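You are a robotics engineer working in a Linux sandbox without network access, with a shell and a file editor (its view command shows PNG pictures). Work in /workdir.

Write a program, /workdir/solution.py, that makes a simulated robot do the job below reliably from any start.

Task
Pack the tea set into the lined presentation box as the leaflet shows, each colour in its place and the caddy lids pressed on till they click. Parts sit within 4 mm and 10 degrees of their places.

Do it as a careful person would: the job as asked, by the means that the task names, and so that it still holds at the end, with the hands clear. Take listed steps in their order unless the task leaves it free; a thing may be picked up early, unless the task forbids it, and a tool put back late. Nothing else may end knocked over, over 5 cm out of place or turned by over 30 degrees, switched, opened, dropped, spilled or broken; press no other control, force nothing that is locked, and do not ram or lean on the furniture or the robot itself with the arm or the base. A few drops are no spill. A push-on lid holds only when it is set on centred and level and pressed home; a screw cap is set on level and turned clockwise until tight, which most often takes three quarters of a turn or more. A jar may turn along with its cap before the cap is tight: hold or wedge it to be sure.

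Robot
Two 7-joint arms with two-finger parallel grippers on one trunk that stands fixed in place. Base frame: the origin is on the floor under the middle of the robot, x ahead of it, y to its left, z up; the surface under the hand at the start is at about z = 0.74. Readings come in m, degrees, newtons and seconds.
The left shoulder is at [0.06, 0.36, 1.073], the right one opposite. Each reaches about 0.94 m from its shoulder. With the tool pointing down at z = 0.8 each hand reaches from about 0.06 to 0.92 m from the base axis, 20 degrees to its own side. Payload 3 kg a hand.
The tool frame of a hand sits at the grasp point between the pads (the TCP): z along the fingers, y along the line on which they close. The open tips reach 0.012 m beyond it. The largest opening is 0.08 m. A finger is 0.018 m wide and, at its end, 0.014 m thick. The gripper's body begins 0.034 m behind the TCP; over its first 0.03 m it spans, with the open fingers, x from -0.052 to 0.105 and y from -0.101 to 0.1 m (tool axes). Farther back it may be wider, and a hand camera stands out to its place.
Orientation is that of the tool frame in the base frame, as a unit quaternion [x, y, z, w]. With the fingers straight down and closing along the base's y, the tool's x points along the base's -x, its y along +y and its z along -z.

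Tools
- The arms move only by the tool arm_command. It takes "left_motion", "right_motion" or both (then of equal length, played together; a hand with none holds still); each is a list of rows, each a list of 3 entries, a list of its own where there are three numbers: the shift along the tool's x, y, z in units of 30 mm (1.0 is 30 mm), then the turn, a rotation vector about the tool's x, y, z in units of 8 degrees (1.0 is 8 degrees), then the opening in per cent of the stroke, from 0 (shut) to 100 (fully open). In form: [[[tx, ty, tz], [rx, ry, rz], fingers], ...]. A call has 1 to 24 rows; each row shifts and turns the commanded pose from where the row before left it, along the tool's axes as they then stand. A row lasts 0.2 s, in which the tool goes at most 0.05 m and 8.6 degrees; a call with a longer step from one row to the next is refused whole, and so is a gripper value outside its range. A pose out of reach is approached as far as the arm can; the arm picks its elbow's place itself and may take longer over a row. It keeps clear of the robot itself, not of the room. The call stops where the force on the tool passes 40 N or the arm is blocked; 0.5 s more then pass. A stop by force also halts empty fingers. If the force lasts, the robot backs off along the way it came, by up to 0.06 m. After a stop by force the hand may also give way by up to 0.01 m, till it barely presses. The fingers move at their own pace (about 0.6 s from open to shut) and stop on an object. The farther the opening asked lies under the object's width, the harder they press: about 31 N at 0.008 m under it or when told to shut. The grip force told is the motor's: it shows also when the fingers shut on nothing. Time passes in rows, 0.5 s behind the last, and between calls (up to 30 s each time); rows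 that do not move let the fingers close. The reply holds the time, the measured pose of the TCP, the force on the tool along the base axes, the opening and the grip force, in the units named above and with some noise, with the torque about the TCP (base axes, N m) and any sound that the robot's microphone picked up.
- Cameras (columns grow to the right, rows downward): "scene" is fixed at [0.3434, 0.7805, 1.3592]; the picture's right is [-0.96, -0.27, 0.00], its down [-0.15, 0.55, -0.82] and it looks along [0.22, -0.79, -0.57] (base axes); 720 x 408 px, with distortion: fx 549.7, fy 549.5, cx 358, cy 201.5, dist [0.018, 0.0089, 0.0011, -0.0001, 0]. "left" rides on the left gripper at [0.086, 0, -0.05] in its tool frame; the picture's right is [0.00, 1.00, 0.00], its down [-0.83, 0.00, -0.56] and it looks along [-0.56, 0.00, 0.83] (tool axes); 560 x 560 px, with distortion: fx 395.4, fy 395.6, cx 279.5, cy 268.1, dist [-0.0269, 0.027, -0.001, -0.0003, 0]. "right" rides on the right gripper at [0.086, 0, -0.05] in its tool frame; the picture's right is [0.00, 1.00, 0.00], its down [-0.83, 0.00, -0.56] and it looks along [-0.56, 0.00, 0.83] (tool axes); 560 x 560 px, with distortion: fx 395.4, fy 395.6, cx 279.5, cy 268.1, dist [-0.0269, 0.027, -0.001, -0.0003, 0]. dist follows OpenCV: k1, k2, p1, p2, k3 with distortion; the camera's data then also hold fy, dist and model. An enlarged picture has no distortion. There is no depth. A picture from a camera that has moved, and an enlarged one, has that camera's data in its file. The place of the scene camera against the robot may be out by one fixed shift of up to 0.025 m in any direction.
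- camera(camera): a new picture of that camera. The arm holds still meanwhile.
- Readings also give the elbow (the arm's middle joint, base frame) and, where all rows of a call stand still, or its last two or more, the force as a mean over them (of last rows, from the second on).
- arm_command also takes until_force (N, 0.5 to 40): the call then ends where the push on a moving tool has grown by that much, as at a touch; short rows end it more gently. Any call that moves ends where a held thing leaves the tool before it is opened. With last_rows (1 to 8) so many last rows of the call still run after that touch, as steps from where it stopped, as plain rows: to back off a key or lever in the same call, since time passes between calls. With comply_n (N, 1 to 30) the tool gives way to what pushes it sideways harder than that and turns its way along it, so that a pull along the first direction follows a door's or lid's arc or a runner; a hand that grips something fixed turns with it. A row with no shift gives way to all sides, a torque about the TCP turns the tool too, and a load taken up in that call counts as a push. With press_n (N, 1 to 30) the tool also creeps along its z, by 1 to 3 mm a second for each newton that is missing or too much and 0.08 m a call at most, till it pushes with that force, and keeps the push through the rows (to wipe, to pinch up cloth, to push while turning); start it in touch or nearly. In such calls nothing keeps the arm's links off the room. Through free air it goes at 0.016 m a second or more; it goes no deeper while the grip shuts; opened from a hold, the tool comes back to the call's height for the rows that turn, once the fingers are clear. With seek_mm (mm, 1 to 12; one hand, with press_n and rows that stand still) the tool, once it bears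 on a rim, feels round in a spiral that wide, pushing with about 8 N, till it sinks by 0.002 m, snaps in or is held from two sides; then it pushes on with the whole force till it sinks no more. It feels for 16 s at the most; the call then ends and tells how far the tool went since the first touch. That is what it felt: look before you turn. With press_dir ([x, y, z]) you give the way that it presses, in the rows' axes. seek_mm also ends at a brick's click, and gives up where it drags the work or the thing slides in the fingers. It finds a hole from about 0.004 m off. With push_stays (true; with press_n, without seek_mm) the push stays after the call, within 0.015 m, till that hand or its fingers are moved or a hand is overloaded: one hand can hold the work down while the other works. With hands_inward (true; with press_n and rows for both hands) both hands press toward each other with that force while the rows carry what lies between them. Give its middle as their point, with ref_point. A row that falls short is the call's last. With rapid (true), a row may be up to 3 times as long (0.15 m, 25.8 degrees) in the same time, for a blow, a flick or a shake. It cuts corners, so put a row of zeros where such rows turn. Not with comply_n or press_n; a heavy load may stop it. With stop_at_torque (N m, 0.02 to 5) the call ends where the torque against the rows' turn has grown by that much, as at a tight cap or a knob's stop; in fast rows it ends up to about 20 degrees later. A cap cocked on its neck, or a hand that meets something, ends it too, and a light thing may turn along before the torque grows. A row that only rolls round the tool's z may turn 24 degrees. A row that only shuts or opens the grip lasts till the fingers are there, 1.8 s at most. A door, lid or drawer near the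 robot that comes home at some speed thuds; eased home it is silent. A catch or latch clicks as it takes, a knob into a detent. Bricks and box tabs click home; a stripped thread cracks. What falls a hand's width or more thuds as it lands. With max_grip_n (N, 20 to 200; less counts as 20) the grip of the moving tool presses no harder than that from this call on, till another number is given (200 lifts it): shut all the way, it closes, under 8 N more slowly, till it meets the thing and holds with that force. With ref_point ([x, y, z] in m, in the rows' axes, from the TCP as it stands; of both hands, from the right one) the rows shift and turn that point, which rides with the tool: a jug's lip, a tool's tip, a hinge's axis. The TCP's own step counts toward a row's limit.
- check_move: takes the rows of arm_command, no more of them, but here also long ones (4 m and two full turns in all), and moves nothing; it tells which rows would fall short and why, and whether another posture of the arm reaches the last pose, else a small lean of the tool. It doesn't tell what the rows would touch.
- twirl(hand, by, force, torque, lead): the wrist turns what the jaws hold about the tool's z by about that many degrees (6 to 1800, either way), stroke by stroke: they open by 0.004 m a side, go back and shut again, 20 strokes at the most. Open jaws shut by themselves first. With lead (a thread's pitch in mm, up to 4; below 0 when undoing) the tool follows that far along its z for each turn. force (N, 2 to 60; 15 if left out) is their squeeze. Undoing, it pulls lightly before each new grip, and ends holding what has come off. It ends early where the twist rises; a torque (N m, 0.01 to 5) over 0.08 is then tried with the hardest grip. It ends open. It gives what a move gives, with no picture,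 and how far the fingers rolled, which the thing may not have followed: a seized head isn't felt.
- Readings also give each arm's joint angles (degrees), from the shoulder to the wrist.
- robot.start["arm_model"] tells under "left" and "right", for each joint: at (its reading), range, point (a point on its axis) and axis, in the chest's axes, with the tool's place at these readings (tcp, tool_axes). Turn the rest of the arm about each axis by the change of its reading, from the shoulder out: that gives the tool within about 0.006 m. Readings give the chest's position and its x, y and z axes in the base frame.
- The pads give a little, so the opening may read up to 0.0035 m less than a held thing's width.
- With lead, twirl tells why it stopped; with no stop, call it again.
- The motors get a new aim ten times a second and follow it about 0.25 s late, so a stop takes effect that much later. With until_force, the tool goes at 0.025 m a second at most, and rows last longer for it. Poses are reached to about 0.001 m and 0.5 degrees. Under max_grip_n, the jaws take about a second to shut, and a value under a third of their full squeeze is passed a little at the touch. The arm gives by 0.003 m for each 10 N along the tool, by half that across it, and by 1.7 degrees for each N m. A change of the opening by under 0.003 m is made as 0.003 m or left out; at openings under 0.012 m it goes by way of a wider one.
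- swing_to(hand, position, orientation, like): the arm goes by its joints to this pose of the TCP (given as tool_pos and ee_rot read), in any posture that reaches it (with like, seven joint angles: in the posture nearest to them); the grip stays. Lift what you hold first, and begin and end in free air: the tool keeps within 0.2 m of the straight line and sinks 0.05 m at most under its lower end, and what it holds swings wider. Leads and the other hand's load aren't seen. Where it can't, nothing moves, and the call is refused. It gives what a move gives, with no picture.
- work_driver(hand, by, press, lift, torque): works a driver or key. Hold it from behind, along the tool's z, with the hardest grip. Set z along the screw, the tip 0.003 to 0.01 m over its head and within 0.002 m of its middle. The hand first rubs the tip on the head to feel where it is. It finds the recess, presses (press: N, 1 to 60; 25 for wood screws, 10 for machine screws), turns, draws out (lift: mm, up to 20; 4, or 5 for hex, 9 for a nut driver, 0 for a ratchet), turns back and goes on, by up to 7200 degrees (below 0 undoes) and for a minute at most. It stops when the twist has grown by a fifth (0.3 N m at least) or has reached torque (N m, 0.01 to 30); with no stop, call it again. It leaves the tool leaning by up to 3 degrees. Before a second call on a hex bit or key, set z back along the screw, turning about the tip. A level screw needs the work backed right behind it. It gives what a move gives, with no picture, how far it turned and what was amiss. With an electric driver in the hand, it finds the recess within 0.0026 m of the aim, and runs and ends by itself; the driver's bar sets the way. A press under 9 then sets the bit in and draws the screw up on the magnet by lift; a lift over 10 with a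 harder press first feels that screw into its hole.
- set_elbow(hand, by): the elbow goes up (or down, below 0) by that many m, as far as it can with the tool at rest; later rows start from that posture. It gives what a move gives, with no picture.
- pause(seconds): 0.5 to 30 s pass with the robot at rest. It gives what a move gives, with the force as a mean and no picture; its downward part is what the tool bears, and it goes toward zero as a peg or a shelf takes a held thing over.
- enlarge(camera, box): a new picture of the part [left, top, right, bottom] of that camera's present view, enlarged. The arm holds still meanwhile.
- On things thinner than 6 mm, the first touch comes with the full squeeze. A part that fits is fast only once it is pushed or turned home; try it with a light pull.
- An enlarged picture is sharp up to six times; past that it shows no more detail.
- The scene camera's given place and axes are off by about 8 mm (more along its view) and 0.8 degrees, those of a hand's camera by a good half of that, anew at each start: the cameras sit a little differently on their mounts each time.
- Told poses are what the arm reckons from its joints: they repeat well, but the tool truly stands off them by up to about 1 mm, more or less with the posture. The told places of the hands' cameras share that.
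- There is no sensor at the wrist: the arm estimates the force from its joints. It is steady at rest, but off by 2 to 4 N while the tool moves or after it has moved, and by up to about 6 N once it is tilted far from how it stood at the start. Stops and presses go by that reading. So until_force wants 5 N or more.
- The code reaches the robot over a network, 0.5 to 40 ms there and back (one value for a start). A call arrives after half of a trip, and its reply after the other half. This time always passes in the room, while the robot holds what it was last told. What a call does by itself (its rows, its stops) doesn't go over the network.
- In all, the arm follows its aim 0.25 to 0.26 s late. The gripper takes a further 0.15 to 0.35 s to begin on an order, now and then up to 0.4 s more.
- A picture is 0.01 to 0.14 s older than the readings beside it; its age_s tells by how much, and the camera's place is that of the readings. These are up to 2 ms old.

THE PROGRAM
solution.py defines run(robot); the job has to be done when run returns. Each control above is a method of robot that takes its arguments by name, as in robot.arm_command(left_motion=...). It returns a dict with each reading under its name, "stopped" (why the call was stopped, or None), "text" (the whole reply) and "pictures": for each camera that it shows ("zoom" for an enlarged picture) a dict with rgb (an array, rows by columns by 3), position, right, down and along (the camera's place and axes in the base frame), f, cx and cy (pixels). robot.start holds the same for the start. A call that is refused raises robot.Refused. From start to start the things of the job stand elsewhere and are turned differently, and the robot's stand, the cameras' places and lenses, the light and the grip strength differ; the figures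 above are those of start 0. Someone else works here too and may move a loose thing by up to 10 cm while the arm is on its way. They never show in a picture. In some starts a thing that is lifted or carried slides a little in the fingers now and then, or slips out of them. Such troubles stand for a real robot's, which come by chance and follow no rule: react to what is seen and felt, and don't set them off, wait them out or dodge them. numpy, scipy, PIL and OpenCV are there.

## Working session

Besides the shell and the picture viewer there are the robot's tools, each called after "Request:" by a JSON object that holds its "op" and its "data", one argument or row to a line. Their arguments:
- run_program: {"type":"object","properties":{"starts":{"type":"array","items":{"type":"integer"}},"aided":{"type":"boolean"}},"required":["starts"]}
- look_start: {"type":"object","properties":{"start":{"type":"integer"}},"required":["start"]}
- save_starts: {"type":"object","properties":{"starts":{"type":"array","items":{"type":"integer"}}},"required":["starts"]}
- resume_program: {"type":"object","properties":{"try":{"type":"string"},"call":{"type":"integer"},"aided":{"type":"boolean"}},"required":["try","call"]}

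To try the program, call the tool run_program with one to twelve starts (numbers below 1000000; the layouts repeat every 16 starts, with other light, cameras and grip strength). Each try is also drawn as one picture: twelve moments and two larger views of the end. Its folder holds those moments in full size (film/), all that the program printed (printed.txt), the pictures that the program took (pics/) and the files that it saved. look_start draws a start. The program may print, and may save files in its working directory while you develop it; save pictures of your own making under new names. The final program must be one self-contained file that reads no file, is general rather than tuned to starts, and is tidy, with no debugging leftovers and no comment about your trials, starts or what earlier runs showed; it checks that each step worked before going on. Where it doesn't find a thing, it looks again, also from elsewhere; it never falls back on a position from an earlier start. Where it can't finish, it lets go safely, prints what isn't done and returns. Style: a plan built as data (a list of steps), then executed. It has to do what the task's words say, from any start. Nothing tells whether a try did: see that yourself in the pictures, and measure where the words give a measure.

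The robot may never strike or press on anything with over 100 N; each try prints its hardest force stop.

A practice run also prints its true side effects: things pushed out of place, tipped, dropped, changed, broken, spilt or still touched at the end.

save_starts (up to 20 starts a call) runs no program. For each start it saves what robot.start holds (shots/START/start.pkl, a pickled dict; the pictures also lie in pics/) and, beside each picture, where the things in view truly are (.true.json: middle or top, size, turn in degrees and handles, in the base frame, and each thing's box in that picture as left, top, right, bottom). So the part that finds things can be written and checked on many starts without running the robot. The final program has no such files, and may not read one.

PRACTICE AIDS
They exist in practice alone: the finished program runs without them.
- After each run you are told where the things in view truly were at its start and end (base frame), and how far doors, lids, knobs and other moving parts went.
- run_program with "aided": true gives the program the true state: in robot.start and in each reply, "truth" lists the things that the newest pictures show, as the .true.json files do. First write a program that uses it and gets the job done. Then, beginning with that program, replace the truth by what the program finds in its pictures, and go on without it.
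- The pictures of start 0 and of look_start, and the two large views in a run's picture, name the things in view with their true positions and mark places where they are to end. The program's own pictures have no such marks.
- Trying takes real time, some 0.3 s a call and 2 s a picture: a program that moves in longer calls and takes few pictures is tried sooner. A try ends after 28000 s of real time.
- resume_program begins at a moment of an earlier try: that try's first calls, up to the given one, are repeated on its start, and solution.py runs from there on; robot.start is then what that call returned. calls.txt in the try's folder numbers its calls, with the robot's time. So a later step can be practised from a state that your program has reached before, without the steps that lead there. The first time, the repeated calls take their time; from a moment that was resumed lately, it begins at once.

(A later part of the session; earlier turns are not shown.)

```bash
cd /workdir && cat src/30_scene.py
```

```text
# ---------------------------------------------------------------------------
# The scene: where everything is
# ---------------------------------------------------------------------------

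TABLE_HEIGHT = 0.74
WORK_AREA = (0.28, -0.56), (1.02, 0.50)
SIDE_TABLE = (0.2, -0.11, -0.28)
RACK_FLOOR = 5 * MM
RISE = [0, 0, 2 * MM, 0, 0, 0]


class Trouble(Exception):
    """Something did not go as expected; the job looks again and goes on from what it finds."""


class Thing:
    def __init__(self, name, sort, colour=None):
        self.name, self.kind, self.shape, self.colour = name, sort, sort.shape, colour
        self.pose = None        # where it was last seen
        self.lost = True        # it is not there any more, or has not been seen yet
        self.held = False
        self.base = None        # the thing in or on which it sits, once it is packed
        self.clicked = False

    @property
    def place(self):
        return self.pose[:3, 3]

    def skin(self):
        return apply(self.pose, self.shape.skin)


def colour_error(found, expected):
    """About 1 where a colour is too far off to be the expected one."""
    error = np.linalg.norm((found - expected) / [0.6, 0.2 + 0.25 * abs(expected[1]), 0.17])
    return error if np.isfinite(error) else 9.0


def best_turn(sort, pose, views, lead=0.0):
    """The pose turned about its own axis so that the part's marks show best, if that is better by the lead."""
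    if not sort.marks or not views:
        return pose
    turns = np.arange(0, 360, 3 if isinstance(sort.shape, Round) else 180)
    poses, answer = pose @ level(0, 0, 0, turns), np.zeros(len(turns))
    shares = np.array([1 / np.linalg.norm(view.origin - pose[:3, 3]) for view in views])
    for (points, weights), (view, share) in itertools.product(sort.marks, zip(views, shares / shares.sum())):
        pixels = view.project(points @ poses[:, :3, :3].transpose(0, 2, 1) + pose[:3, 3])
        values, shown = (view.sample(pixels) / view.eye.wood @ weights).mean(1), view.shows(pixels).all(1)
        if shown.any():
            answer += share * shown * (values - np.median(values[shown]))
    if len(turns) > 2:
        answer = gaussian_filter1d(answer, 1.5, mode="wrap") - gaussian_filter1d(answer, 10, mode="wrap")
    return poses[answer.argmax()] if answer.max() > answer[0] + lead else pose


class Scene:
    def __init__(self):
        self.table = TABLE_HEIGHT
        self.parts = {name: Thing(name, *look) for name, look in PARTS.items()}
        self.box, self.leaflet, self.rack = Thing("box", BOX), Thing("leaflet", LEAFLET), Thing("rack", RACK)
        self.clutter = np.zeros((0, 3))     # the rough outline of whatever else stands about
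        self.taken = np.zeros((0, 2))       # places that are not bare table

    def __getitem__(self, name):
        return self.box if name == "box" else self.parts[name]

    def known(self, but=None):
        things = [self.box, self.leaflet, self.rack, *self.parts.values()]
        return [thing for thing in things if not (thing.lost or thing.held or thing is but)]

    def obstacles(self, but=None):
        return np.vstack([thing.skin() for thing in self.known(but)])

    def over_box(self, points, margin=0.0):
        return (np.abs(apply(inverse(self.box.pose), points)[..., :2]) < BOX.shape.half + margin).all(-1)

    def seat(self, step, poses=None):
        """Where a step's part belongs, with its base where it is or at one of the given poses."""
        x, y, z, turn = step.seat
        base = self[step.base].pose if poses is None else poses[self[step.base]]
        return level(*apply(base, np.array([x, y, z]) * MM), yaw_of(self.box.pose) + turn)

    def move(self, thing, pose):
        """Note a thing's new pose; what sits in it goes along."""
        for rider in self.parts.values():
            if rider.base is thing:
                self.move(rider, pose @ inverse(thing.pose) @ rider.pose)
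        thing.pose, thing.lost = pose, False

    # -- measuring a thing whose place is roughly known

    def vessel(self, thing, pose):
        """The part on which a thing at this pose sits, if there is one."""
        return next((other for other in self.known(but=thing) if other.colour and overlap(other, pose[:3, 3])
                     and other.place[2] < pose[2, 3] - other.shape.height / 2), None)

    def floor(self, thing, pose):
        """The height below which the outline of a thing at this pose is hidden by what it sits in."""
        if vessel := self.vessel(thing, pose):
            return vessel.place[2] + vessel.shape.height - 2 * MM
        if thing is not self.box and self.over_box(pose[:3, 3]):
            return self.table + Case.LINING + MM
        racked = thing.kind is COASTER and pose[2, 3] > self.table + RACK_FLOOR / 2
        return self.table + RACK.shape.height if racked else 0.0

    def clear_view(self, view, thing, pose):
        """The view without what stands in front of a thing at this pose."""
        view, vessel = view.copy(), self.vessel(thing, pose)
        distance = np.linalg.norm((pose[:3, 3] - view.origin)[:2])
        for other in self.known(but=thing):
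            if other is self.box:
                hides = not self.over_box(pose[:3, 3]) and self.over_box(np.linspace(pose[:3, 3], view.origin)).any()
            elif other in (self.leaflet, self.rack, vessel):
                hides = False
            else:
                hides = (thing is self.box or overlap(other, pose[:3, 3])
                         or np.linalg.norm((other.place - view.origin)[:2]) < distance)
            if hides:
                skin = other.skin()
                view.blank(skin[skin[:, 2] >= self.floor(other, other.pose) - 2 * MM])
        return view

    def measure(self, thing, views, freedom, pose=None):
        """Fit a thing near a pose, or turned round there if its marks say so. Another part's colour scores nothing."""
        pose = thing.pose if pose is None else pose
        views = [self.clear_view(view, thing, pose) for view in views if view.covers(pose, thing.shape.span)]
        match = fit(thing.shape, pose, views, freedom, floor=self.floor(thing, pose))
        lead, margin = (0.1, -0.04) if thing.kind is PITCHER or thing.kind is POT_LID else (0, 0.02)
        turned = best_turn(thing.kind, match.pose, views, lead)
        if abs(wrap(yaw_of(turned) - yaw_of(match.pose))) > 5:
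            other = fit(thing.shape, turned, views, freedom, floor=self.floor(thing, pose))
            match = other if other.score > match.score + margin else match
        if thing.colour and match.seen:
            found = tint(views, apply(match.pose, thing.kind.paint))
            errors = [colour_error(found, other.colour) for other in self.parts.values() if other.kind is thing.kind]
            if colour_error(found, thing.colour) > 1.3 and min(errors) < 0.6:
                return match._replace(score=0.0)
        return match

    def remeasure(self, thing, views):
        """Measure a standing part again. Tells whether it was there."""
        match = self.measure(thing, views, standing(thing.kind, 4 * MM))
        thing.lost = match.score < 0.5 or match.seen < 0.25
        if not thing.lost:
            self.move(thing, match.pose)
        return not thing.lost

    def measure_box(self, views, shift):
        """Measure the box again. Tells whether it may still be there."""
        pose = raised(self.box.pose, self.table - self.box.place[2])
        match = self.measure(self.box, views, on_table(shift, 250 * shift) + [RISE], pose)
        if match.score > 0.6 and match.seen > 0.08:
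            self.move(self.box, match.pose)
        return match.score > 0.45 or match.seen < 0.15

    def measure_held(self, thing, view, hold):
        """A held part's pose in the tool's frame, or None. It may have slid down between the pads, and swung."""
        pose, pivot, across = view.tool @ hold, view.tool[:3, 3], view.tool[:3, 1]
        ahead = unit(np.cross(across, UP))
        slips = np.array([np.r_[MM * ahead, 0, 0, 0], np.r_[MM * np.cross(across, ahead), 0, 0, 0],
                          np.r_[0, 0, 0, np.radians(across)]])
        spin = [np.r_[0, 0, 0, pose[:3, 2]] * (0.06 if isinstance(thing.shape, Round) else 0.02)]
        freedom = [*2.2 * slips, np.r_[1.2 * MM * across, 0, 0, 0]] + (spin if thing.kind.turns else [])

        def best_of(starts):
            matches = [fit(thing.shape, twisted(pose, np.dot(start, slips), pivot), [view], freedom, pivot)
                       for start in itertools.product(*starts)]
            return max(matches, key=lambda match: match.score)

        best = best_of([[0], [0], [0]])
        for doubt, margin, starts in ((0.93, 0.06, [[0], range(3, 19, 3), [0]]),
                                      (0.72, 0.12, [(-4, 0, 4), range(0, 17, 4), range(-20, 21, 5)])):
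            if best.score < doubt and (slid := best_of(starts)).score > best.score + margin:
                best = slid
        return inverse(view.tool) @ best.pose if best.score > 0.55 else None

    def sits_right(self, step, views):
        """Whether the views show a packed part at its seat; None if they show too little of it."""
        part, seat = self[step.part], self.seat(step)
        start = level(*seat[:3, 3], yaw_of(part.pose))
        match = self.measure(part, views, standing(part.kind, 3 * MM), start)
        higher = self.measure(part, views, standing(part.kind, 3 * MM) + [RISE], raised(start, 3 * MM))
        match = higher if higher.score > match.score + 0.1 and higher.pose[2, 3] > seat[2, 3] else match
        if match.seen < 0.2:
            return None
        if match.score < 0.45:
            return False
        self.move(part, match.pose)
        off = inverse(seat) @ match.pose
        turn = min((abs(wrap(yaw_of(off) - turn)) for turn in part.kind.turns or ()), default=0)
        return bool(np.linalg.norm(off[:2, 3]) < 3.2 * MM and off[2, 3] < 3 * MM and turn < 8)

    def review(self, views, area):
        """Measure again what the views show, and search the area for what is not where it was."""
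        if not self.measure_box(views, 6 * MM):
            self.move(self.box, self.find_box(views).pose)
        loose = [thing for thing in self.parts.values() if thing.base is None and not thing.held]
        for thing in loose:
            if thing.pose is not None and self.measure(thing, views, standing(thing.kind, MM)).seen > 0.7:
                self.remeasure(thing, views)
        for in_box in (False, True):
            self.search([thing for thing in loose if thing.lost], views, area, in_box)

    # -- searching

    def find_box(self, views):
        chart = Chart(*WORK_AREA, 4 * MM)
        field = edge_field(views, chart, self.table + Case.LINING)
        poses = propose(BOX.shape, field, chart, self.table, 3, np.arange(0, 360, 4))
        matches = [fit(BOX.shape, pose, views, on_table(8 * MM, 2)) for pose in poses]
        best = max(matches, key=lambda match: match.score * min(match.seen, 1), default=None)
        if not best or best.score < 0.2:
            raise Trouble("the box was not found")
        return best

    def find_leaflet(self, views):
        chart = Chart(*WORK_AREA, 4 * MM)
        poses = propose(LEAFLET.shape, edge_field(views, chart, self.table + 5 * MM), chart, self.table, 12,
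                        np.arange(-40, 41, 2))
        freedom = [[8 * MM, 0, 0, 0, 0, 0], [0, 60 * MM, 0, 0, 0, 0], [0, 0, 0, 0, 0, 0.025]]
        matches = [fit(LEAFLET.shape, pose, views, freedom) for pose in poses]
        best = max(matches, key=lambda match: match.score * min(match.seen, 1), default=None)
        if best and best.score > 0.55:
            self.move(self.leaflet, fit(LEAFLET.shape, best.pose, views, on_table(12 * MM, 0.5)).pose)

    def sightings(self, sort, views, chart, fields, foot):
        """Matches of one kind of part standing at this height, each with its colour."""
        top = round(foot + sort.shape.plan[0][0, 2], 3)
        if top not in fields:
            fields[top] = edge_field(views, chart, top)
        yaws = np.arange(0, 180, 4) if isinstance(sort.shape, Angular) else [0]
        for pose in propose(sort.shape, fields[top], chart, foot, 28 if sort is CUP else 14, yaws):
            in_box = self.over_box(pose[:3, 3])
            if in_box != (foot > self.table + RACK_FLOOR + MM):
                continue
            pose = best_turn(sort, pose, views)
            match = fit(sort.shape, pose, views, standing(sort, 2.5 * MM), floor=in_box * (self.table + Case.LINING))
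            if match.score > (0.68 if in_box else 0.5) and match.seen > 0.45:
                yield match, tint(views, apply(match.pose, sort.paint))

    def search(self, things, views, area, in_box=False):
        """Share the best sightings out among lost parts: one spot each, the nearer to where it was, the better."""
        chart, fields, offers = Chart(*area, 1.5 * MM), {}, []
        for sort in {id(thing.kind): thing.kind for thing in things}.values():
            feet = (Case.FLOOR, Case.LINING) if in_box else (0, RACK_FLOOR) if sort is COASTER else (0,)
            for foot in feet:
                for match, colour in self.sightings(sort, views, chart, fields, self.table + foot):
                    offers += [(thing, match, colour) for thing in things if thing.kind is sort]
        spots, best = [], {}
        for thing, match, colour in offers:
            place = match.pose[:3, 3]
            if colour_error(colour, thing.colour) > 1 or any(
                    overlap(other, place) for other in self.known() if other.colour):
                continue
            away = np.linalg.norm((place - (self.box if thing.pose is None else thing).place)[:2])
            worth = 1 + match.score - 0.3 * colour_error(colour, thing.colour) - 2 * away * (thing.kind is CUP)
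            spot = next((k for k, other in enumerate(spots) if np.linalg.norm(other - place[:2]) < 14 * MM), len(spots))
            if spot == len(spots):
                spots.append(place[:2])
            key = things.index(thing), spot
            if worth > best.get(key, (0,))[0]:
                best[key] = worth, match.pose
        table = np.zeros((len(things), len(spots)))
        for key, (worth, _) in best.items():
            table[key] = worth
        for key in zip(*linear_sum_assignment(-table)):
            if key in best:
                self.move(things[key[0]], best[key][1])

    def find_rack(self):
        """The rack lies under the coasters; they are numbered along it."""
        coasters = [thing for thing in self.parts.values() if thing.kind is COASTER and not thing.lost]
        if coasters:
            poses = sorted((thing.pose for thing in coasters), key=lambda pose: pose[:3, 3] @ coasters[0].pose[:3, 0])
            for thing, pose in zip(coasters, poses):
                thing.pose = pose
            self.move(self.rack, level(*np.mean(poses, 0)[:2, 3], self.table, yaw_of(poses[0])))

    def take_stock(self, views):
        """Calibrate each camera on the box, then find the leaflet, the parts and whatever else stands about."""
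        groups = [[view for view in views if view.eye is eye] for eye in dict.fromkeys(view.eye for view in views)]
        poses = []
        for group in groups:
            match = calibrate(group, BOX.shape, self.find_box(group).pose, 0.01)
            if match.score < 0.7:
                raise Trouble("the box was not found")
            poses.append(match.pose)
        if abs(np.mean(poses, 0)[2, 3] - self.table) > 3 * MM:
            self.table = np.mean(poses, 0)[2, 3]
        for group, pose in zip(groups, poses):
            self.move(self.box, calibrate(group, BOX.shape, raised(pose, self.table - pose[2, 3]), 0).pose)
            self.learn_wood(group)
        self.find_leaflet(views)
        self.search(list(self.parts.values()), views, WORK_AREA)
        self.find_rack()
        self.carve(views)

    def learn_wood(self, views):
        """The table's colour in one camera's pictures."""
        grid = np.stack(np.meshgrid(np.arange(0.33, 0.85, 0.02), np.arange(-0.36, 0.38, 0.02), self.table), -1)
        grid = grid.reshape(-1, 3)[~self.over_box(grid.reshape(-1, 3), 0.03)]
        views[0].eye.wood = np.median(np.vstack([colours(view, grid) for view in views]), 0)

    def carve(self, views):
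        """Outline whatever else stands about: the space through which no view sees a bare table top."""
        chart = Chart(np.array(WORK_AREA[0]) - 0.06, np.array(WORK_AREA[1]) + 0.04, 6 * MM)
        cells = chart.places(*np.indices(chart.shape))
        explained = cKDTree(self.obstacles()[:, :2]).query(cells, distance_upper_bound=0.02)[0] < 13 * MM
        layers, cross = [], cv2.getStructuringElement(cv2.MORPH_CROSS, (3, 3))
        for height in np.arange(0, 0.2, 0.012):
            wood, grey = np.any([bare_tops(view, chart, self.table + height) for view in views], 0)
            if not layers:
                solid = cv2.morphologyEx(np.uint8(~explained & ~wood), cv2.MORPH_OPEN, cross) > 0
                self.taken = cells[solid]
                solid &= ~verge(solid)
                footprint = cv2.dilate(np.uint8(solid), cross) > 0
            borne = cv2.dilate(np.uint8(solid), cross, iterations=2) > 0
            solid = borne & footprint & ~wood & ~(grey & (cells[..., 1] > 0))
            wide = cv2.dilate(np.uint8(solid), cross)
            shell = cells[wide > cv2.erode(wide, cross)]
            layers.append(np.c_[shell, np.full(len(shell), self.table + height + 6 * MM)])
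        self.clutter = np.vstack(layers)


def bare_tops(view, chart, height):
    """Where on a level plane a view sees through to the wooden table, and where to the grey one on its left."""
    flat, seen = view.flatten(chart, height)
    hue = np.log((flat + 8) / (view.eye.wood + 8)) @ OPPONENT
    glare = (flat[..., 0] > 235) & (flat[..., 2] < flat[..., 0] - 25) & (flat[..., 1] > 190)
    return (seen & (glare | (np.abs(hue) < [0.9, 0.07, 0.11]).all(2)),
            seen & (np.abs(hue - SIDE_TABLE) < [0.25, 0.05, 0.07]).all(2))


def verge(solid):
    """The strip of a chart just beyond the table's near and left edges, where nothing stands."""
    rows, columns = np.indices(solid.shape)
    near, left = np.argmax(solid.mean(1) < 0.6), solid.shape[1] - np.argmax(solid.mean(0)[::-1] < 0.6)
    return (rows < near + 2) | ((columns >= left - 2) & (columns < left + 6))


def standing(sort, shift):
    """The freedom of a part that stands upright."""
    return on_table(shift, 15 if sort is TEAPOT else 5 if sort.turns else 0)


def overlap(thing, place):
    """Whether a sighting at this place is just the known thing."""
    return np.linalg.norm((thing.place - place)[:2]) < (12 if thing.kind is COASTER else 20) * MM
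```

```bash
cd /workdir && cat src/40_reach.py src/50_planner.py
```

```text
# ---------------------------------------------------------------------------
# Reach and room: which poses a hand can take, and how it gets from one to another.
# A stance is a tool pose as (x, y, z, yaw, pitch, roll), with the yaw counted the way the wrist has to turn.
# ---------------------------------------------------------------------------

RELEASE_PLAYS = np.array([12, 6, 2.4]) * MM


def pose_of(stances):
    return frame(attitude(stances[..., 3:]), stances[..., :3])


def between(start, end, stride, turn):
    """Evenly spaced stances after the start, up to the end, no further apart than the stride and the turn."""
    change = end - start
    count = int(max(np.linalg.norm(change[:3]) / stride, np.linalg.norm(change[3:]) / turn)) + 1
    return np.linspace(start, end, count + 1)[1:]


class Arm:
    """The reach of one arm with its elbow up."""
    UPPER, FORE, FLANGE, OFFSET = 0.3266, 0.3928, 0.207, 0.088

    def __init__(self, shoulder):
        self.shoulder, self.side = np.array(shoulder), np.sign(shoulder[1])

    def forearm(self, wrist):
        span = np.linalg.norm(wrist, axis=-1)
        bend = np.arccos(np.clip((span ** 2 + self.FORE ** 2 - self.UPPER ** 2) / (2 * span * self.FORE), -1, 1))
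        slope = (np.arcsin(wrist[..., 2] / span) - bend - np.radians(12.1))[..., None]
        return np.cos(slope) * unit(wrist * [1, 1, 0]) + np.sin(slope) * UP

    def posture(self, tools):
        """The wrist's place as seen from the shoulder, and how far it swings, bends and twists from mid-range."""
        ahead = tools[..., :3, 2]
        flange = tools[..., :3, 3] - self.FLANGE * ahead - self.shoulder
        across = unit(np.cross(ahead, flange * [1, 1, 0]))
        out = np.cross(across, ahead)
        forearm = self.forearm(flange - self.OFFSET * out)
        bend = np.arctan2(dot(forearm, out), dot(forearm, ahead))
        swing = np.arctan2(dot(forearm, across), np.maximum(dot(forearm, out), 0.25))
        twist = np.degrees(np.arctan2(dot(tools[..., :3, 0], across), -dot(tools[..., :3, 0], out)))
        wrist = flange - self.OFFSET * (np.cos(swing)[..., None] * out + np.sin(swing)[..., None] * across)
        return wrist, self.side * np.degrees(swing), np.degrees(bend), wrap(self.side * twist + 45)

    def strain(self, tools):
        """The price of holding these poses; infinite where the arm can't."""
        wrist, swing, bend, twist = self.posture(tools)
        return (np.interp(np.linalg.norm(wrist, axis=-1), [0.2, 0.69, 0.71, 0.7178], [0, 0, 0.6, 2], np.inf, np.inf)
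                + np.interp(np.abs(swing), [15, 45], [0, 2], right=np.inf)
                + np.interp(bend, [-15, 0, 12], [6, 3, 0], left=np.inf)
                + np.interp(np.abs(twist), [159, 161], [0, 0.5], right=np.inf)
                + np.interp(np.abs(twist + swing), [140, 159, 164, 205], [0, 1, 4, 6], right=np.inf)
                + np.interp(self.side * tools[..., 1, 3], [-0.28, -0.1], [1, 0], left=np.inf))

    def stance(self, tools):
        angles = angles_of(tools[..., :3, :3])
        out = tools[..., :3, 3] - self.shoulder
        middle = np.degrees(np.arctan2(out[..., 1], out[..., 0])) - 45 * self.side
        angles[..., 0] = middle + wrap(angles[..., 0] - middle)
        return np.concatenate([tools[..., :3, 3], angles], -1)

    def drawn_in(self, stance, radius):
        """The stance moved toward the shoulder till it is within this radius of it."""
        out = (stance[:3] - self.shoulder)[:2]
        return np.r_[self.shoulder[:2] + out * min(1, radius / np.linalg.norm(out)), stance[2:]]


class Room:
    """What a hand has to keep off: the table, things at given poses, and the clutter, whose outline is only rough."""

    def __init__(self, scene, poses):
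        points = np.vstack([np.zeros(3)] + [apply(pose, thing.shape.skin) for thing, pose in poses.items()]) - MM * UP
        self.table, self.points, self.clutter = scene.table, np.asfortranarray(points), np.asfortranarray(scene.clutter)
        self.tall = cKDTree(self.points[self.points[:, 2] > self.table + 0.035])

    def gap(self, tools, boxes, limit):
        boxes, rise = np.asarray(boxes), tools[:, 2, :3]
        lowest = (rise @ boxes.sum(1).T - np.abs(rise) @ (boxes[:, 1] - boxes[:, 0]).T).min(1) / 2 + tools[:, 2, 3]
        return np.minimum(gaps(self.points, tools, boxes, limit), lowest - self.table + MM)

    def body_gap(self, arm, tools, limit):
        wrist = arm.shoulder + arm.posture(tools)[0]
        return np.minimum(self.gap(tools, HAND_BOXES, limit), self.tall.query(wrist, distance_upper_bound=0.1)[0] - 0.075)

    def rate(self, arm, tools, grasps, letting_go=False):
        """The price of gripping or letting go at each tool pose, and the opening that leaves the most room there."""
        plays, ease = (RELEASE_PLAYS, 1.2 * MM) if letting_go else (grasps.plays, 0)
        price, opening = arm.strain(tools), np.zeros(len(tools))
        live = np.isfinite(price)
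        if live.any():
            price[live] += crowding(self.body_gap(arm, tools[live], 7 * MM))
            live = np.isfinite(price)
        if live.any():
            fingers = [finger_boxes(grasps.width + play) for play in plays]
            room = np.array([self.gap(tools[live], boxes, min(play / 2 + MM, 7 * MM))
                             for boxes, play in zip(fingers, plays)])
            clutter = gaps(self.clutter, tools[live], [*HAND_BOXES, *fingers[0]], 10 * MM)
            price[live] += crowding(room.max(0) + ease) + np.interp(clutter / MM, [-15, 0, 10], [15, 3, 0])
            opening[live] = grasps.width + plays[room.argmax(0)]
        return price, opening

    def route(self, arm, start, goal, boxes, loaded):
        """Stances from one tool pose to another: up, across as low as is safe, and down. The boxes ride along."""
        start, goal = arm.stance(start), arm.stance(goal)
        best, best_price = None, np.inf
        lowest = self.table + 0.06 - (np.vstack([corners(box) for box in boxes]) @ attitude(start[3:])[2]).min()
        for height, (detour, radius), upright in itertools.product(
                (0, 0.02, 0.04, 0.07, 0.11, 0.16, 0.23), enumerate((1.0, 0.76, 0.68, 0.6)), (False, True)):
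            price = 8 * height + 0.3 * detour + 0.2 * upright
            if price >= best_price or (upright and loaded):
                continue
            first, last = (np.r_[end[:2], max(end[2], lowest + height), end[3:]] for end in (start, goal))
            across = [first, arm.drawn_in(first, radius), arm.drawn_in(last, radius), last]
            if upright:
                across[1:3] = [stance * [1, 1, 1, 1, 0, 0] for stance in across[1:3]]
            stances = np.vstack([between(a, b, 0.02, 7) for a, b in zip(across, across[1:])])
            tools = pose_of(stances)
            price += np.minimum(arm.strain(tools).max() / 3, 20) + 20 * (np.abs(arm.stance(tools) - stances).max() > 90)
            if price < best_price:
                gap = min(self.body_gap(arm, tools, 0.02).min(), self.gap(tools, boxes, 0.02).min())
                clutter = gaps(self.clutter, tools, [*HAND_BOXES, *boxes], 0.02).min()
                price += np.interp(gap / MM, [-10, 2, 8, 20], [60, 8, 3, 0]) + np.interp(clutter / MM, [0, 20], [4, 0])
            if price < best_price:
                best, best_price = [start, *across, goal], price
        if best_price > 18:
            raise Trouble("there is no clear way for the hand")
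        return best


# ---------------------------------------------------------------------------
# Choosing the next move
# ---------------------------------------------------------------------------

# A pick is a way to take a part up; if it isn't direct, the part is set down on the table to be taken anew.
Pick = namedtuple("Pick", "price step hand grasps tool hold opening direct", defaults=(False,))
# A put is a way to set the held part down at a pose; it is let go `drop` above that.
Put = namedtuple("Put", "price pose opening drop")

REGRIP_PRICE, RAKE_PRICE = 3.0, 20.0
ANY_TURN = np.arange(0, 360, 10)


def cheapest(options):
    return min((option for option in options if option and np.isfinite(option.price)),
               key=lambda option: option.price, default=None)


def raking(tools):
    """The shift by which a hand that is laid far over draws a thing toward itself."""
    return frame(np.eye(3), -0.06 * unit(tools[..., :3, 2] * [1, 1, 0]))


class Planner:
    def __init__(self, scene, hands):
        self.scene, self.hands = scene, hands
        self.failed = []        # tool poses at which a part could not be taken

    def room(self, part=None, packed=(), without=()):
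        """The room round a part as it is now, or as it will be once some steps are done."""
        poses = {thing: thing.pose for thing in self.scene.known(but=part) if thing not in without}
        for step in packed:
            if self.scene[step.part] is not part:
                poses[self.scene[step.part]] = self.scene.seat(step, poses)
        return Room(self.scene, poses)

    def seats(self, step, turns):
        """The poses at which a step's part may be let go, and how far above its seat they are."""
        drops = np.repeat(sorted({0, step.slack * MM}), len(turns))
        return self.scene.seat(step) @ level(0, 0, 0, np.resize(turns, len(drops))), drops

    def rate_picks(self, part, hand, grasps, room):
        tools = part.pose @ grasps.tools
        price, opening = room.rate(hand.arm, tools, grasps)
        live = np.isfinite(price)
        if grasps.rough and live.any():
            swept = np.minimum(gaps(room.points, (tools @ grasps.holds)[live], [bounds(part.shape.skin)], MM),
                               gaps(room.points, tools[live], finger_boxes(grasps.width + grasps.plays[-1] / 2), MM))
            price[live] += np.interp(swept / MM, [-6, 0], [8, 0], left=np.inf)
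        for tool in self.failed:
            price += 4 * alike(tools, tool, 0.02, 25)
        return price + grasps.prices + hand.effort(tools), opening

    def rate_seat(self, step, hand, grasps, room):
        """The price of packing the part with each of these grasps."""
        turns = self.scene[step.part].kind.turns
        poses, drops = self.seats(step, turns or (0,))
        prices = np.min([room.rate(hand.arm, raised(pose, drop) @ grasps.tools, grasps, True)[0] + 0.7 * (drop > 0)
                         for pose, drop in zip(poses, drops)], 0)
        return prices if turns else np.full(len(prices), prices.min())

    def search(self, step, room, onward, limit=np.inf):
        """The cheapest pick below a limit, where onward(hand, grasps, prices) adds the price of what follows."""
        part, best = self.scene[step.part], None
        for grasps, hand in itertools.product(part.kind.grasps, self.hands):
            if grasps.prices.min() >= limit:
                break
            price, opening = self.rate_picks(part, hand, grasps, room)
            if price.min() < limit:
                price = price + onward(hand, grasps, price)
            k = price.argmin()
            if price[k] < limit:
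                limit = price[k]
                best = Pick(limit, step, hand, grasps, part.pose @ grasps.tools[k], grasps.holds[k], opening[k])
        return best

    def any_pick(self, step, room):
        return self.search(step, room, lambda *_: 0)

    def direct(self, step):
        room = self.room(self.scene[step.part])
        pick = self.search(step, room, lambda hand, grasps, _:
                           np.inf if grasps.rough else self.rate_seat(step, hand, grasps, room))
        return pick and pick._replace(direct=True)

    def ideal(self, step):
        """The hand and grasp that will pack a step's part best; the tool is given in the part's frame."""
        part = self.scene[step.part]
        room, best = self.room(part, [other for other in PLAN if other.stage < step.stage]), None
        for grasps, hand in itertools.product(part.kind.grasps, self.hands):
            if not grasps.rough and not (best and grasps.prices.min() >= best.price):
                price = grasps.prices + self.rate_seat(step, hand, grasps, room)
                k = price.argmin()
                best = cheapest([best, Pick(price[k], step, hand, grasps, grasps.tools[k], grasps.holds[k], None)])
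        return best

    def relay(self, step, limit=np.inf):
        """The best way to bring a part to where it is easier to take."""
        part, ideal = self.scene[step.part], self.ideal(step)
        extra = REGRIP_PRICE + (ideal.price if ideal else 0)

        def onward(hand, grasps, prices):
            put = self.rest(step, hand, grasps, grasps.holds[prices.argmin()], ideal)
            return np.where(np.arange(len(prices)) == prices.argmin(), put.price if put else np.inf, np.inf)

        pick = self.search(step, self.room(part), onward, limit - extra)
        return pick and pick._replace(price=pick.price + extra)

    def seat(self, step, hand, grasps, hold):
        """The best way to pack the part that the hand holds; `hold` is the part's pose in the tool's frame."""
        part = self.scene[step.part]
        poses, drops = self.seats(step, part.kind.turns or ANY_TURN)
        if part.kind.turns is None:
            poses = poses @ level(0, 0, 0, wrap(yaw_of(hand.tool @ hold) - yaw_of(poses[0])))
        tools = raised(poses, drops) @ inverse(hold)
        price, opening = self.room(part).rate(hand.arm, tools, grasps, True)
        return cheapest(map(Put, price + 0.7 * (drops > 0) + hand.effort(tools, stay=2.5), poses, opening, drops))

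    def push(self, step):
        """The best way to press a lid that sits on its caddy."""
        lid, options = self.scene[step.part], []
        room = self.room(lid)
        for pushes, hand in itertools.product(LID_PUSHES, self.hands):
            price = self.rate_picks(lid, hand, pushes, room)[0]
            options.append(Pick(price.min(), step, hand, pushes, lid.pose @ pushes.tools[price.argmin()], None, 0))
        return cheapest(options)

    def rake(self, step):
        """The best way to draw the scoop nearer, with the tips of the shut fingers in its channel."""
        scoop, options = self.scene[step.part], []
        room = self.room(scoop)
        for rakes, hand in itertools.product(SCOOP_RAKES, self.hands) if scoop.kind is SCOOP else ():
            tools = scoop.pose @ rakes.tools
            price = RAKE_PRICE + self.rate_picks(scoop, hand, rakes, room)[0]
            price += room.rate(hand.arm, raking(tools) @ tools, rakes)[0]
            for k in np.flatnonzero(np.isfinite(price)):
                if gaps(room.points, (raking(tools[k]) @ scoop.pose)[None], [bounds(scoop.shape.skin)], 0.02) > 0.01:
                    options.append(Pick(price[k], step, hand, rakes, tools[k], None, 0))
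        return cheapest(options)

    def free_spots(self, part, room, hands):
        """Open places on the table, well apart, each with its price."""
        chart = Chart((0.36, -0.36), (0.82, 0.36), 0.015)
        spots = chart.places(*np.indices(chart.shape)).reshape(-1, 2)
        free = cKDTree(np.vstack([room.points[:, :2], self.scene.taken])).query(spots)[0] - part.shape.span
        price = np.interp(free, [0.015, 0.04, 0.08], [3, 0.8, 0], left=np.inf)
        price += np.linalg.norm(spots - part.place[:2], axis=1)
        for hand in hands:
            price += np.interp(np.linalg.norm(spots - hand.arm.shoulder[:2], axis=1), [0.35, 0.48, 0.72, 0.8],
                               [1, 0, 0, 1], right=np.inf)
        while np.isfinite(price.min()):
            spot = spots[price.argmin()]
            yield spot, price.min()
            price[np.linalg.norm(spots - spot, axis=1) < 0.07] = np.inf

    def rest(self, step, hand, grasps, hold, ideal):
        """The best way to stand the held part on the table, for its ideal grasp to take it. A coaster would topple."""
        part, best = self.scene[step.part], None
        if part.kind is COASTER:
            return None
        room = self.room(part)
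        spots = self.free_spots(part, room, [hand, ideal.hand] if ideal else [hand])
        for spot, spot_price in itertools.islice(spots, 10):
            if best and spot_price >= best.price - 0.3:
                break
            poses = level(*spot, self.scene.table, ANY_TURN)
            price, opening = room.rate(hand.arm, poses @ inverse(hold), grasps, True)
            if ideal:
                onward = room.rate(ideal.hand.arm, poses @ ideal.tool, ideal.grasps)[0]
                price += onward if part.kind.turns else onward.min()
            price += spot_price + np.abs(wrap(ANY_TURN - yaw_of(part.pose))) / 600
            best = cheapest([best, *map(Put, price, poses, opening, itertools.repeat(0))])
        return best

    def early(self, stage):
        """A pick that fetches a later part now, because the packed box would be in the way of the hand by then."""
        for step in PLAN:
            part = self.scene[step.part]
            if step.stage > stage and part.base is None and not part.lost:
                then = self.any_pick(step, self.room(part, [other for other in PLAN if other.stage <= step.stage]))
                if not then or then.price > 7:
                    now = self.any_pick(step, self.room(part))
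                    pick = now and (not then or now.price < then.price - 2) and self.relay(step)
                    if pick:
                        return pick
        return None

    def unblock(self, step):
        """A pick that takes away a loose part which is in the way of the hand."""
        part = self.scene[step.part]
        loose = {self.scene[other.part]: other for other in PLAN if other is not step
                 and not self.scene[other.part].lost and self.scene[other.part].base is None}
        pick = self.any_pick(step, self.room(part, without=loose))
        for thing, other in loose.items() if pick else ():
            if gaps(thing.skin(), pick.tool[None], [*HAND_BOXES, *finger_boxes(pick.opening)], 7 * MM) < 4 * MM:
                away = self.relay(other)
                if away:
                    return away
        return None

    def choose(self, steps):
        """The pick that gets on best with these steps: the first that is easy, or else the least hard."""
        options = []
        for step in steps:
            pick = self.direct(step)
            if not pick or pick.price > REGRIP_PRICE + 1:
                pick = self.relay(step, pick.price if pick else np.inf) or pick
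            if pick and pick.price < 7:
                return pick
            options += [pick, self.rake(step)]
        return cheapest(options) or next(filter(None, map(self.unblock, steps)), None)
```

```bash
cd /workdir && cat src/60_hand.py src/70_job.py
```

```text
# ---------------------------------------------------------------------------
# A hand: its moves, its grip and its camera
# ---------------------------------------------------------------------------

FULL_OPENING = WIDEST * MM
CAMERA_PLACE, CAMERA_SQUINT = np.array([86, 0, -50]) * MM, 34.2
TOUCH_N = 7

# grasps: the family of grasps that holds the part;  hold: the part's pose in the tool's frame
Load = namedtuple("Load", "step part grasps hold")


class Hand:
    def __init__(self, robot, name):
        self.robot, self.name, self.eye, self.load = robot, name, Eye(), None
        self.arm = Arm(np.add(robot.start["chest position"], robot.start["arm_model"][name]["point"][0]))
        self.home = pose_of(np.array([0.38, 0.47 * self.arm.side, 1.08, 0, 0, 0]))
        self.opening, self.heard = FULL_OPENING, ""
        self.read(robot.start)

    def read(self, reply):
        self.tool = frame(Rotation.from_quat(reply[self.name + "_ee_rot"]).as_matrix(), reply[self.name + "_tool_pos"])
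        self.width, self.elbow = reply[self.name + "_grip_width"], np.array(reply[self.name + "_elbow"])
        self.heard += reply.get("heard") or ""

    def near(self, tool, distance, angle):
        return alike(self.tool, tool, distance, angle)

    def effort(self, tools, stay=0.4):
        """A small price for going to each pose, so that of equal choices the nearest one wins."""
        change = self.arm.stance(tools) - self.arm.stance(self.tool)
        way, turn = np.linalg.norm(change[..., :2], axis=-1), np.linalg.norm(change[..., 3:], axis=-1)
        return way + turn / 500 + stay * ((way > 0.01) | (turn > 4))

    def holding(self):
        grasps = self.load.grasps
        return max(MM, grasps.width - 5 * MM) < self.width < grasps.width + (12 if grasps.rough else 4) * MM

    def clicked(self):
        return "snap" in self.heard or "click" in self.heard

    def boxes(self):
        """The fingers and their load, in the tool's frame."""
        if not self.load:
            return finger_boxes(max(self.width, self.opening))
        return np.vstack([finger_boxes(self.width), [bounds(apply(self.load.hold, self.load.part.shape.skin))]])

    def raise_elbow(self):
        """Bring the elbow back up if it has swung out to one side."""
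        wrist, elbow = self.arm.posture(self.tool)[0], self.elbow - self.arm.shoulder
        side = unit(np.cross(UP, wrist))
        if abs(elbow @ side) > 0.5 * elbow @ np.cross(unit(wrist), side):
            with contextlib.suppress(self.robot.Refused):
                self.read(self.robot.set_elbow(hand=self.name, by=0.3))

    def play(self, poses, **options):
        """Go through these poses, a row each. Tells whether the arm was stopped on the way."""
        steps = inverse(np.vstack([[self.tool], poses[:-1]])) @ poses
        turns = np.degrees(Rotation.from_matrix(steps[:, :3, :3]).as_rotvec())
        fingers = float(min(100, 100 * self.opening / FULL_OPENING))
        rows = [[(step[:3, 3] / 0.03).tolist(), (turn / 8).tolist(), fingers] for step, turn in zip(steps, turns)]
        for first in range(0, len(rows), 24):
            try:
                reply = self.robot.arm_command(**{self.name + "_motion": rows[first:first + 24]}, **options)
            except self.robot.Refused as refusal:
                raise Trouble(f"a move was refused: {refusal}") from refusal
            self.read(reply)
            if self.load and not self.holding():
                raise Trouble(f"the {self.load.part.name} slipped out of the fingers")
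            if reply["stopped"]:
                return True
        return False

    def follow(self, stances, stride=0.045):
        """Go through free air by way of these stances, with a short rest at each, and make sure of the arrival."""
        goal = pose_of(stances[-1])
        for _ in range(3):
            way = [self.arm.stance(self.tool)]
            for stance in stances:
                if np.abs((stance - way[-1]) / [MM, MM, MM, 1, 1, 1]).max() > 1:
                    way += [*between(way[-1], stance, stride, 7.2), stance]
            if self.play(pose_of(np.array(way[1:] + way[-1:]))):
                raise Trouble("the hand met something on its way")
            if self.near(goal, 3 * MM, 1.5):
                return
            if not self.near(goal, 0.05, 20):
                break
            stances = stances[-1:]
        raise Trouble("the hand did not get to where it was sent")

    def lift(self, height, stride=0.012):
        self.follow([self.arm.stance(raised(self.tool, height))], stride)

    def slide(self, poses, stride, force=TOUCH_N):
        """Go gently through these poses till something is felt. Tells whether something was."""
        stances = self.arm.stance(np.array([self.tool, *poses]))
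        way = np.vstack([between(a, b, stride, 2) for a, b in zip(stances, stances[1:])])
        return self.play(pose_of(way), until_force=force)

    def lower(self, tool, stride, force=TOUCH_N):
        """Get right above a pose and go down to it. Tells whether something was felt on the way."""
        return self.slide([raised(tool, max(0, self.tool[2, 3] - tool[2, 3] - MM)), tool], stride, force)

    def feel_in(self):
        """Feel round for the hole on whose rim the load has caught."""
        self.play(self.tool[None], press_n=9, seek_mm=4, press_dir=(-self.tool[2, :3]).tolist())

    def grip(self, opening):
        self.opening = opening
        self.play(self.tool[None])

    def look(self):
        """A picture, taken once the arm has come to rest."""
        picture = self.robot.camera(camera=self.name)["pictures"][self.name]
        return View(picture, self.eye, self.tool, self.width)

    def viewpoint(self, target, distance, yaw, elevation):
        """The tool pose from which the camera looks down at a target; the yaw counts toward the arm's own side."""
        rotation = attitude([yaw * self.arm.side, 90 - elevation - CAMERA_SQUINT, 0])
        along = turn_matrix([0, -CAMERA_SQUINT, 0])[:, 2]
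        return frame(rotation, target - rotation @ (CAMERA_PLACE + distance * along))


# ---------------------------------------------------------------------------
# The job
# ---------------------------------------------------------------------------

# Each hand's views of the table: (x, y toward its own side, distance, yaw, elevation)
SURVEY = [(0.58, 0.48, 0.42, 0, 72), (0.45, 0.24, 0.42, 0, 80), (0.78, 0.27, 0.45, 0, 62),
          (0.76, 0.03, 0.46, -25, 60), (0.50, 0.00, 0.40, -70, 75), (0.80, 0.02, 0.40, -185, 88),
          (0.82, 0.32, 0.40, -170, 88)]
# Views of one place: (yaw, elevation)
GLANCES = [(0, 75), (-75, 75), (-165, 85), (0, 58), (40, 65), (-40, 62), (-120, 80), (-25, 48), (25, 48)]

HOVER = 70 * MM         # a part is looked at from this far above its grasp
POISE = 28 * MM         # and, with its seat, from this far above where the two first touch
CLICK_N = 28
TRIES = 7


class Job:
    def __init__(self, robot):
        self.hands = [Hand(robot, "left"), Hand(robot, "right")]
        self.scene = Scene()
        self.planner = Planner(self.scene, self.hands)
        self.setbacks = dict.fromkeys(PLAN, 0)

    # -- getting about and looking

    def go(self, hand, tool):
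        hand.raise_elbow()
        hand.follow(self.planner.room().route(hand.arm, hand.tool, tool, hand.boxes(), bool(hand.load)))

    def park(self, hand):
        if not hand.near(hand.home, 0.02, 10):
            self.go(hand, hand.home)

    def travel(self, hand, tool):
        """Take one hand somewhere, with the other out of its way."""
        self.park(self.hands[1 - self.hands.index(hand)])
        self.go(hand, tool)

    def view_from(self, hand, tool):
        self.travel(hand, tool)
        view = hand.look()
        if hand.load:
            view.blank(apply(hand.tool, corners(hand.boxes()[-1], 4 * MM)))
        return view

    def survey(self, shift=0.0):
        views = []
        for hand in self.hands:
            hand.opening = FULL_OPENING
            views += [self.view_from(hand, hand.viewpoint([x + shift, y * hand.arm.side, self.scene.table], *angle))
                      for x, y, *angle in SURVEY]
        return views

    def glance(self, place, count, hand=None, distance=0.33):
        """A few views of one place, from different sides."""
        hand = hand or min(self.hands, key=lambda hand: np.linalg.norm(hand.arm.shoulder - place))
        hand.opening = hand.opening if hand.load else FULL_OPENING
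        tools = np.array([hand.viewpoint(place, distance, *angle) for angle in GLANCES])
        price = hand.arm.strain(tools) + 9 * (self.planner.room().body_gap(hand.arm, tools, 0.03) < 0.02)
        return [self.view_from(hand, tool) for tool in tools[price < 3][:count]]

    def take_stock(self):
        for shift in (0.0, -0.04, 0.02):
            try:
                return self.scene.take_stock(self.survey(shift))
            except Trouble as trouble:
                print(f"{trouble}; looking again")
        raise Trouble("the table could not be made out")

    def find(self, part):
        """Look for a part round where it last was, and failing that, all over the table."""
        if part.pose is not None:
            self.scene.review(self.glance(part.place, 3), (part.place[:2] - 0.17, part.place[:2] + 0.17))
        if part.lost:
            self.scene.review(self.survey(-0.02), WORK_AREA)
        if part.lost:
            raise Trouble(f"the {part.name} was not found")

    # -- taking a part up

    def approach(self, pick):
        """Look at the part from above its grasp and choose the grasp again, till the choice stands."""
        part = self.scene[pick.step.part]
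        for _ in range(3):
            hand, hand.opening = pick.hand, pick.opening
            if not self.scene.remeasure(part, [self.view_from(hand, raised(pick.tool, HOVER))]):
                raise Trouble(f"the {part.name} is not where it was")
            again = self.planner.direct(pick.step) if pick.direct else self.planner.relay(pick.step)
            if not again or again.price > pick.price + REGRIP_PRICE:
                break
            pick = again
            if pick.hand is hand and hand.near(raised(pick.tool, HOVER), 15 * MM, 12):
                return pick
        raise Trouble(f"the {part.name} needs another grasp")

    def take(self, pick):
        hand, part = pick.hand, self.scene[pick.step.part]
        if abs(pick.opening - hand.opening) > MM:
            hand.grip(pick.opening)
        felt = hand.lower(raised(pick.tool, 26 * MM), 5 * MM) or hand.lower(pick.tool, 3 * MM)
        if not felt or hand.tool[2, 3] < pick.tool[2, 3] + 2 * MM:
            hand.grip(0)
            hand.load = Load(pick.step, part, pick.grasps, pick.hold)
            if hand.holding():
                part.held = True
                return hand.lift(0.03)
            hand.load = None
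            hand.grip(pick.opening)
        self.planner.failed.append(pick.tool)
        part.lost = True
        raise Trouble(f"the {part.name} could not be gripped")

    def rake(self, pick):
        """Draw a part that lies too far out to be gripped nearer with the fingertips."""
        hand, part = pick.hand, self.scene[pick.step.part]
        hand.opening = 0
        there = self.scene.remeasure(part, [self.view_from(hand, raised(pick.tool, HOVER))])
        if not there or not (pick := self.planner.rake(pick.step)) or pick.hand is not hand:
            raise Trouble(f"the {part.name} is not where it was")
        self.travel(hand, raised(pick.tool, 0.03))
        hand.lower(raised(pick.tool, 10 * MM), 5 * MM)
        hand.lower(raised(pick.tool, -3 * MM), MM, 5)
        start = hand.tool
        hand.slide([raking(start) @ start], 3 * MM, 12)
        self.scene.move(part, frame(np.eye(3), (hand.tool - start)[:3, 3] * [1, 1, 0]) @ part.pose)
        hand.lift(HOVER)
        self.scene.remeasure(part, [hand.look()])

    # -- setting it down

    def let_go(self, hand, opening, pose):
        part, hand.load = hand.load.part, None
        part.held = False
        self.scene.move(part, pose)
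        hand.grip(opening)
        hand.lift(HOVER)

    def sight_load(self, hand):
        """Measure how the hand holds its part. Gives the picture without the part, or None if it wasn't made out."""
        view, part = hand.look(), hand.load.part
        hold = self.scene.measure_held(part, view, hand.load.hold)
        if hold is None:
            return None
        hand.load = hand.load._replace(hold=hold)
        view.blank(apply(hand.tool @ hold, part.shape.skin * 1.04))
        return view

    def set_aside(self, hand):
        """Stand the held part on a free spot of the table, or else back where it came from."""
        if not hand.load.grasps.rough:
            self.sight_load(hand)
        step, part, grasps, hold = hand.load
        for tries_left in (3, 2, 1, 0):
            put = tries_left and self.planner.rest(step, hand, grasps, hold, self.planner.ideal(step))
            put = put or Put(0, part.pose, grasps.width + grasps.plays[-1], 0)
            tool = put.pose @ inverse(hold)
            self.travel(hand, raised(tool, 0.05))
            if not hand.lower(raised(tool, 14 * MM), 5 * MM) or not tries_left:
                hand.lower(raised(tool, -5 * MM), 2.5 * MM)
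                return self.let_go(hand, put.opening, put.pose)
            self.scene.taken = np.vstack([self.scene.taken, put.pose[:2, 3]])
            hand.lift(0.04)

    def sight_base(self, hand, view):
        """Measure what the held part goes into. Tells whether it was where it had been."""
        base = self.scene[hand.load.step.base]
        if base is self.scene.box:
            return self.scene.measure_box([view], 2 * MM) or self.scene.measure_box([view], 10 * MM)
        match = self.scene.measure(base, [view], standing(base.kind, 3 * MM) + [RISE])
        if match.score > 0.5:
            self.scene.move(base, match.pose)
        return match.score > 0.5

    def insert(self, hand, put, feel):
        """Lower the held part into its seat, feeling for that if it catches. Tells whether it went in."""
        step, seat = hand.load.step, put.pose @ inverse(hand.load.hold)

        def caught(share):
            return hand.tool[2, 3] - seat[2, 3] > max(put.drop + 2.5 * MM, share * step.entry * MM)

        if hand.lower(raised(seat, (step.entry + 6) * MM), 5 * MM):
            return False
        hand.lower(raised(seat, put.drop or -2.5 * MM), 2 * MM)
        if caught(0.3) and feel:
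            hand.feel_in()
        return not caught(0.6 if feel else 0.3)

    def pack(self, hand):
        step, part, grasps, _ = hand.load
        misses = 0

        def poise():
            put = self.planner.seat(step, hand, grasps, hand.load.hold)
            return put, put and raised(put.pose, step.entry * MM + POISE) @ inverse(hand.load.hold)

        for _ in range(5):
            put, above = poise()
            if not put or misses == 3:
                break
            self.travel(hand, above)
            view = self.sight_load(hand)
            if not view:
                break
            if not self.sight_base(hand, view):
                self.scene.review(self.glance(self.scene.box.place, 2, hand), WORK_AREA)
            put, above = poise()
            if put and hand.near(above, 8 * MM, 5):
                hand.heard = ""
                if self.insert(hand, put, feel=misses > 0 or step.click):
                    self.let_go(hand, put.opening, put.pose)
                    part.base, part.clicked = self.scene[step.base], hand.clicked()
                    self.confirm(step, [hand.look()])
                    return self.press(step) if step.click else None
                misses += 1
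                hand.lift(above[2, 3] - hand.tool[2, 3])
        raise Trouble(f"the {part.name} did not go in")

    def confirm(self, step, views):
        """Make sure that a packed part sits at its seat, with more views if these leave a doubt."""
        part = self.scene[step.part]
        if self.scene.sits_right(step, views):
            return
        views = self.glance(part.place + part.shape.height / 2 * UP, 3, distance=0.19)
        self.scene.measure_box(views, 6 * MM)
        if self.scene.sits_right(step, views) is False:
            part.base = None
            self.scene.remeasure(part, views)
            raise Trouble(f"the {part.name} does not sit right")

    def press(self, step):
        """Press a lid that sits on its caddy with the shut fingers, till it clicks."""
        lid, push = self.scene[step.part], self.planner.push(step)
        if not push:
            raise Trouble(f"there is no way to press the {lid.name}")
        hand, hand.opening, hand.heard = push.hand, 0, ""
        self.travel(hand, raised(push.tool, 0.03))
        hand.lower(raised(push.tool, 4 * MM), 5 * MM)
        hand.slide([raised(push.tool, -CLICK_N * 0.65 * MM)], MM, CLICK_N)
        hand.lift(HOVER)
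        lid.clicked = lid.clicked or hand.clicked()
        self.confirm(step, [hand.look()])
        if not lid.clicked:
            raise Trouble(f"the {lid.name} did not click")

    # -- working through the plan

    def free(self, hand):
        """Raise a hand clear of the things, and rid it of its load."""
        if hand.load and not hand.holding():
            part, pose, hand.load = hand.load.part, hand.tool @ hand.load.hold, None
            part.pose, part.lost, part.held = level(*pose[:2, 3], self.scene.table), True, False
        if hand.tool[2, 3] < self.scene.table + 0.1:
            hand.lift(self.scene.table + 0.12 - hand.tool[2, 3])
        if hand.load:
            self.set_aside(hand)

    def attempt(self, task, *arguments):
        """Do a task, and tell whether that went well. After a setback both hands are made free again."""
        tasks = [lambda: task(*arguments)] + 3 * [lambda: [self.free(hand) for hand in self.hands]]
        for number, action in enumerate(tasks):
            try:
                action()
                return number == 0
            except Trouble as trouble:
                print(trouble)
        return False

    def done(self, step):
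        part = self.scene[step.part]
        return part.base is not None and (part.clicked or not step.click)

    def due(self, stage):
        """The steps of a stage that are not done, can be done, and have not been given up."""
        return [step for step in PLAN if step.stage == stage and not self.done(step)
                and (step.base == "box" or self.scene[step.base].base) and self.setbacks[step] < TRIES]

    def carry_out(self, pick):
        if pick.hold is None:
            return self.rake(pick)
        pick = self.approach(pick)
        self.take(pick)
        if pick.direct:
            self.pack(pick.hand)
        else:
            self.set_aside(pick.hand)

    def try_pick(self, pick, step):
        went_well = self.attempt(self.carry_out, pick)
        self.setbacks[step] += 0.5 * (not pick.direct) if went_well else 1

    def work(self, stage):
        """Pack the parts of one stage, after fetching those of later stages that it would shut in."""
        while (pick := self.planner.early(stage)) and self.setbacks[pick.step] < 2:
            self.try_pick(pick, pick.step)
        while steps := self.due(stage):
            if step := next((step for step in steps if self.scene[step.part].base), None):
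                self.setbacks[step] += 2 * (not self.attempt(self.press, step))
            elif step := next((step for step in steps if self.scene[step.part].lost), None):
                self.setbacks[step] += 0.25 if self.attempt(self.find, self.scene[step.part]) else TRIES / 3
            elif pick := self.planner.choose(steps):
                self.try_pick(pick, pick.step if pick.step in steps else steps[0])
            else:
                print(f"there is no way to take the {steps[0].part}")
                self.setbacks[steps[0]] += TRIES / 2
                self.scene[steps[0].part].lost = True

    def inspect(self):
        """Look the box over. Tells whether all that was packed still sits right."""
        views = self.glance(self.scene.box.place, 3)
        self.scene.review(views, WORK_AREA)
        covered = [part.base for part in self.scene.parts.values()]
        return all([self.attempt(self.confirm, step, views) for step in PLAN
                    if self.scene[step.part].base and self.scene[step.part] not in covered])

    def execute(self):
        self.take_stock()
        for _ in range(3):
            for stage in sorted({step.stage for step in PLAN}):
                self.work(stage)
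            if self.inspect():
                break

    def withdraw(self):
        for hand in self.hands:
            hand.opening = FULL_OPENING
            self.park(hand)


def run(robot):
    job = Job(robot)
    job.attempt(job.execute)
    job.attempt(job.withdraw)
    left = [step.part for step in PLAN if not job.done(step)]
    print("Not done: " + ", ".join(left) if left else "The tea set is packed.")
```

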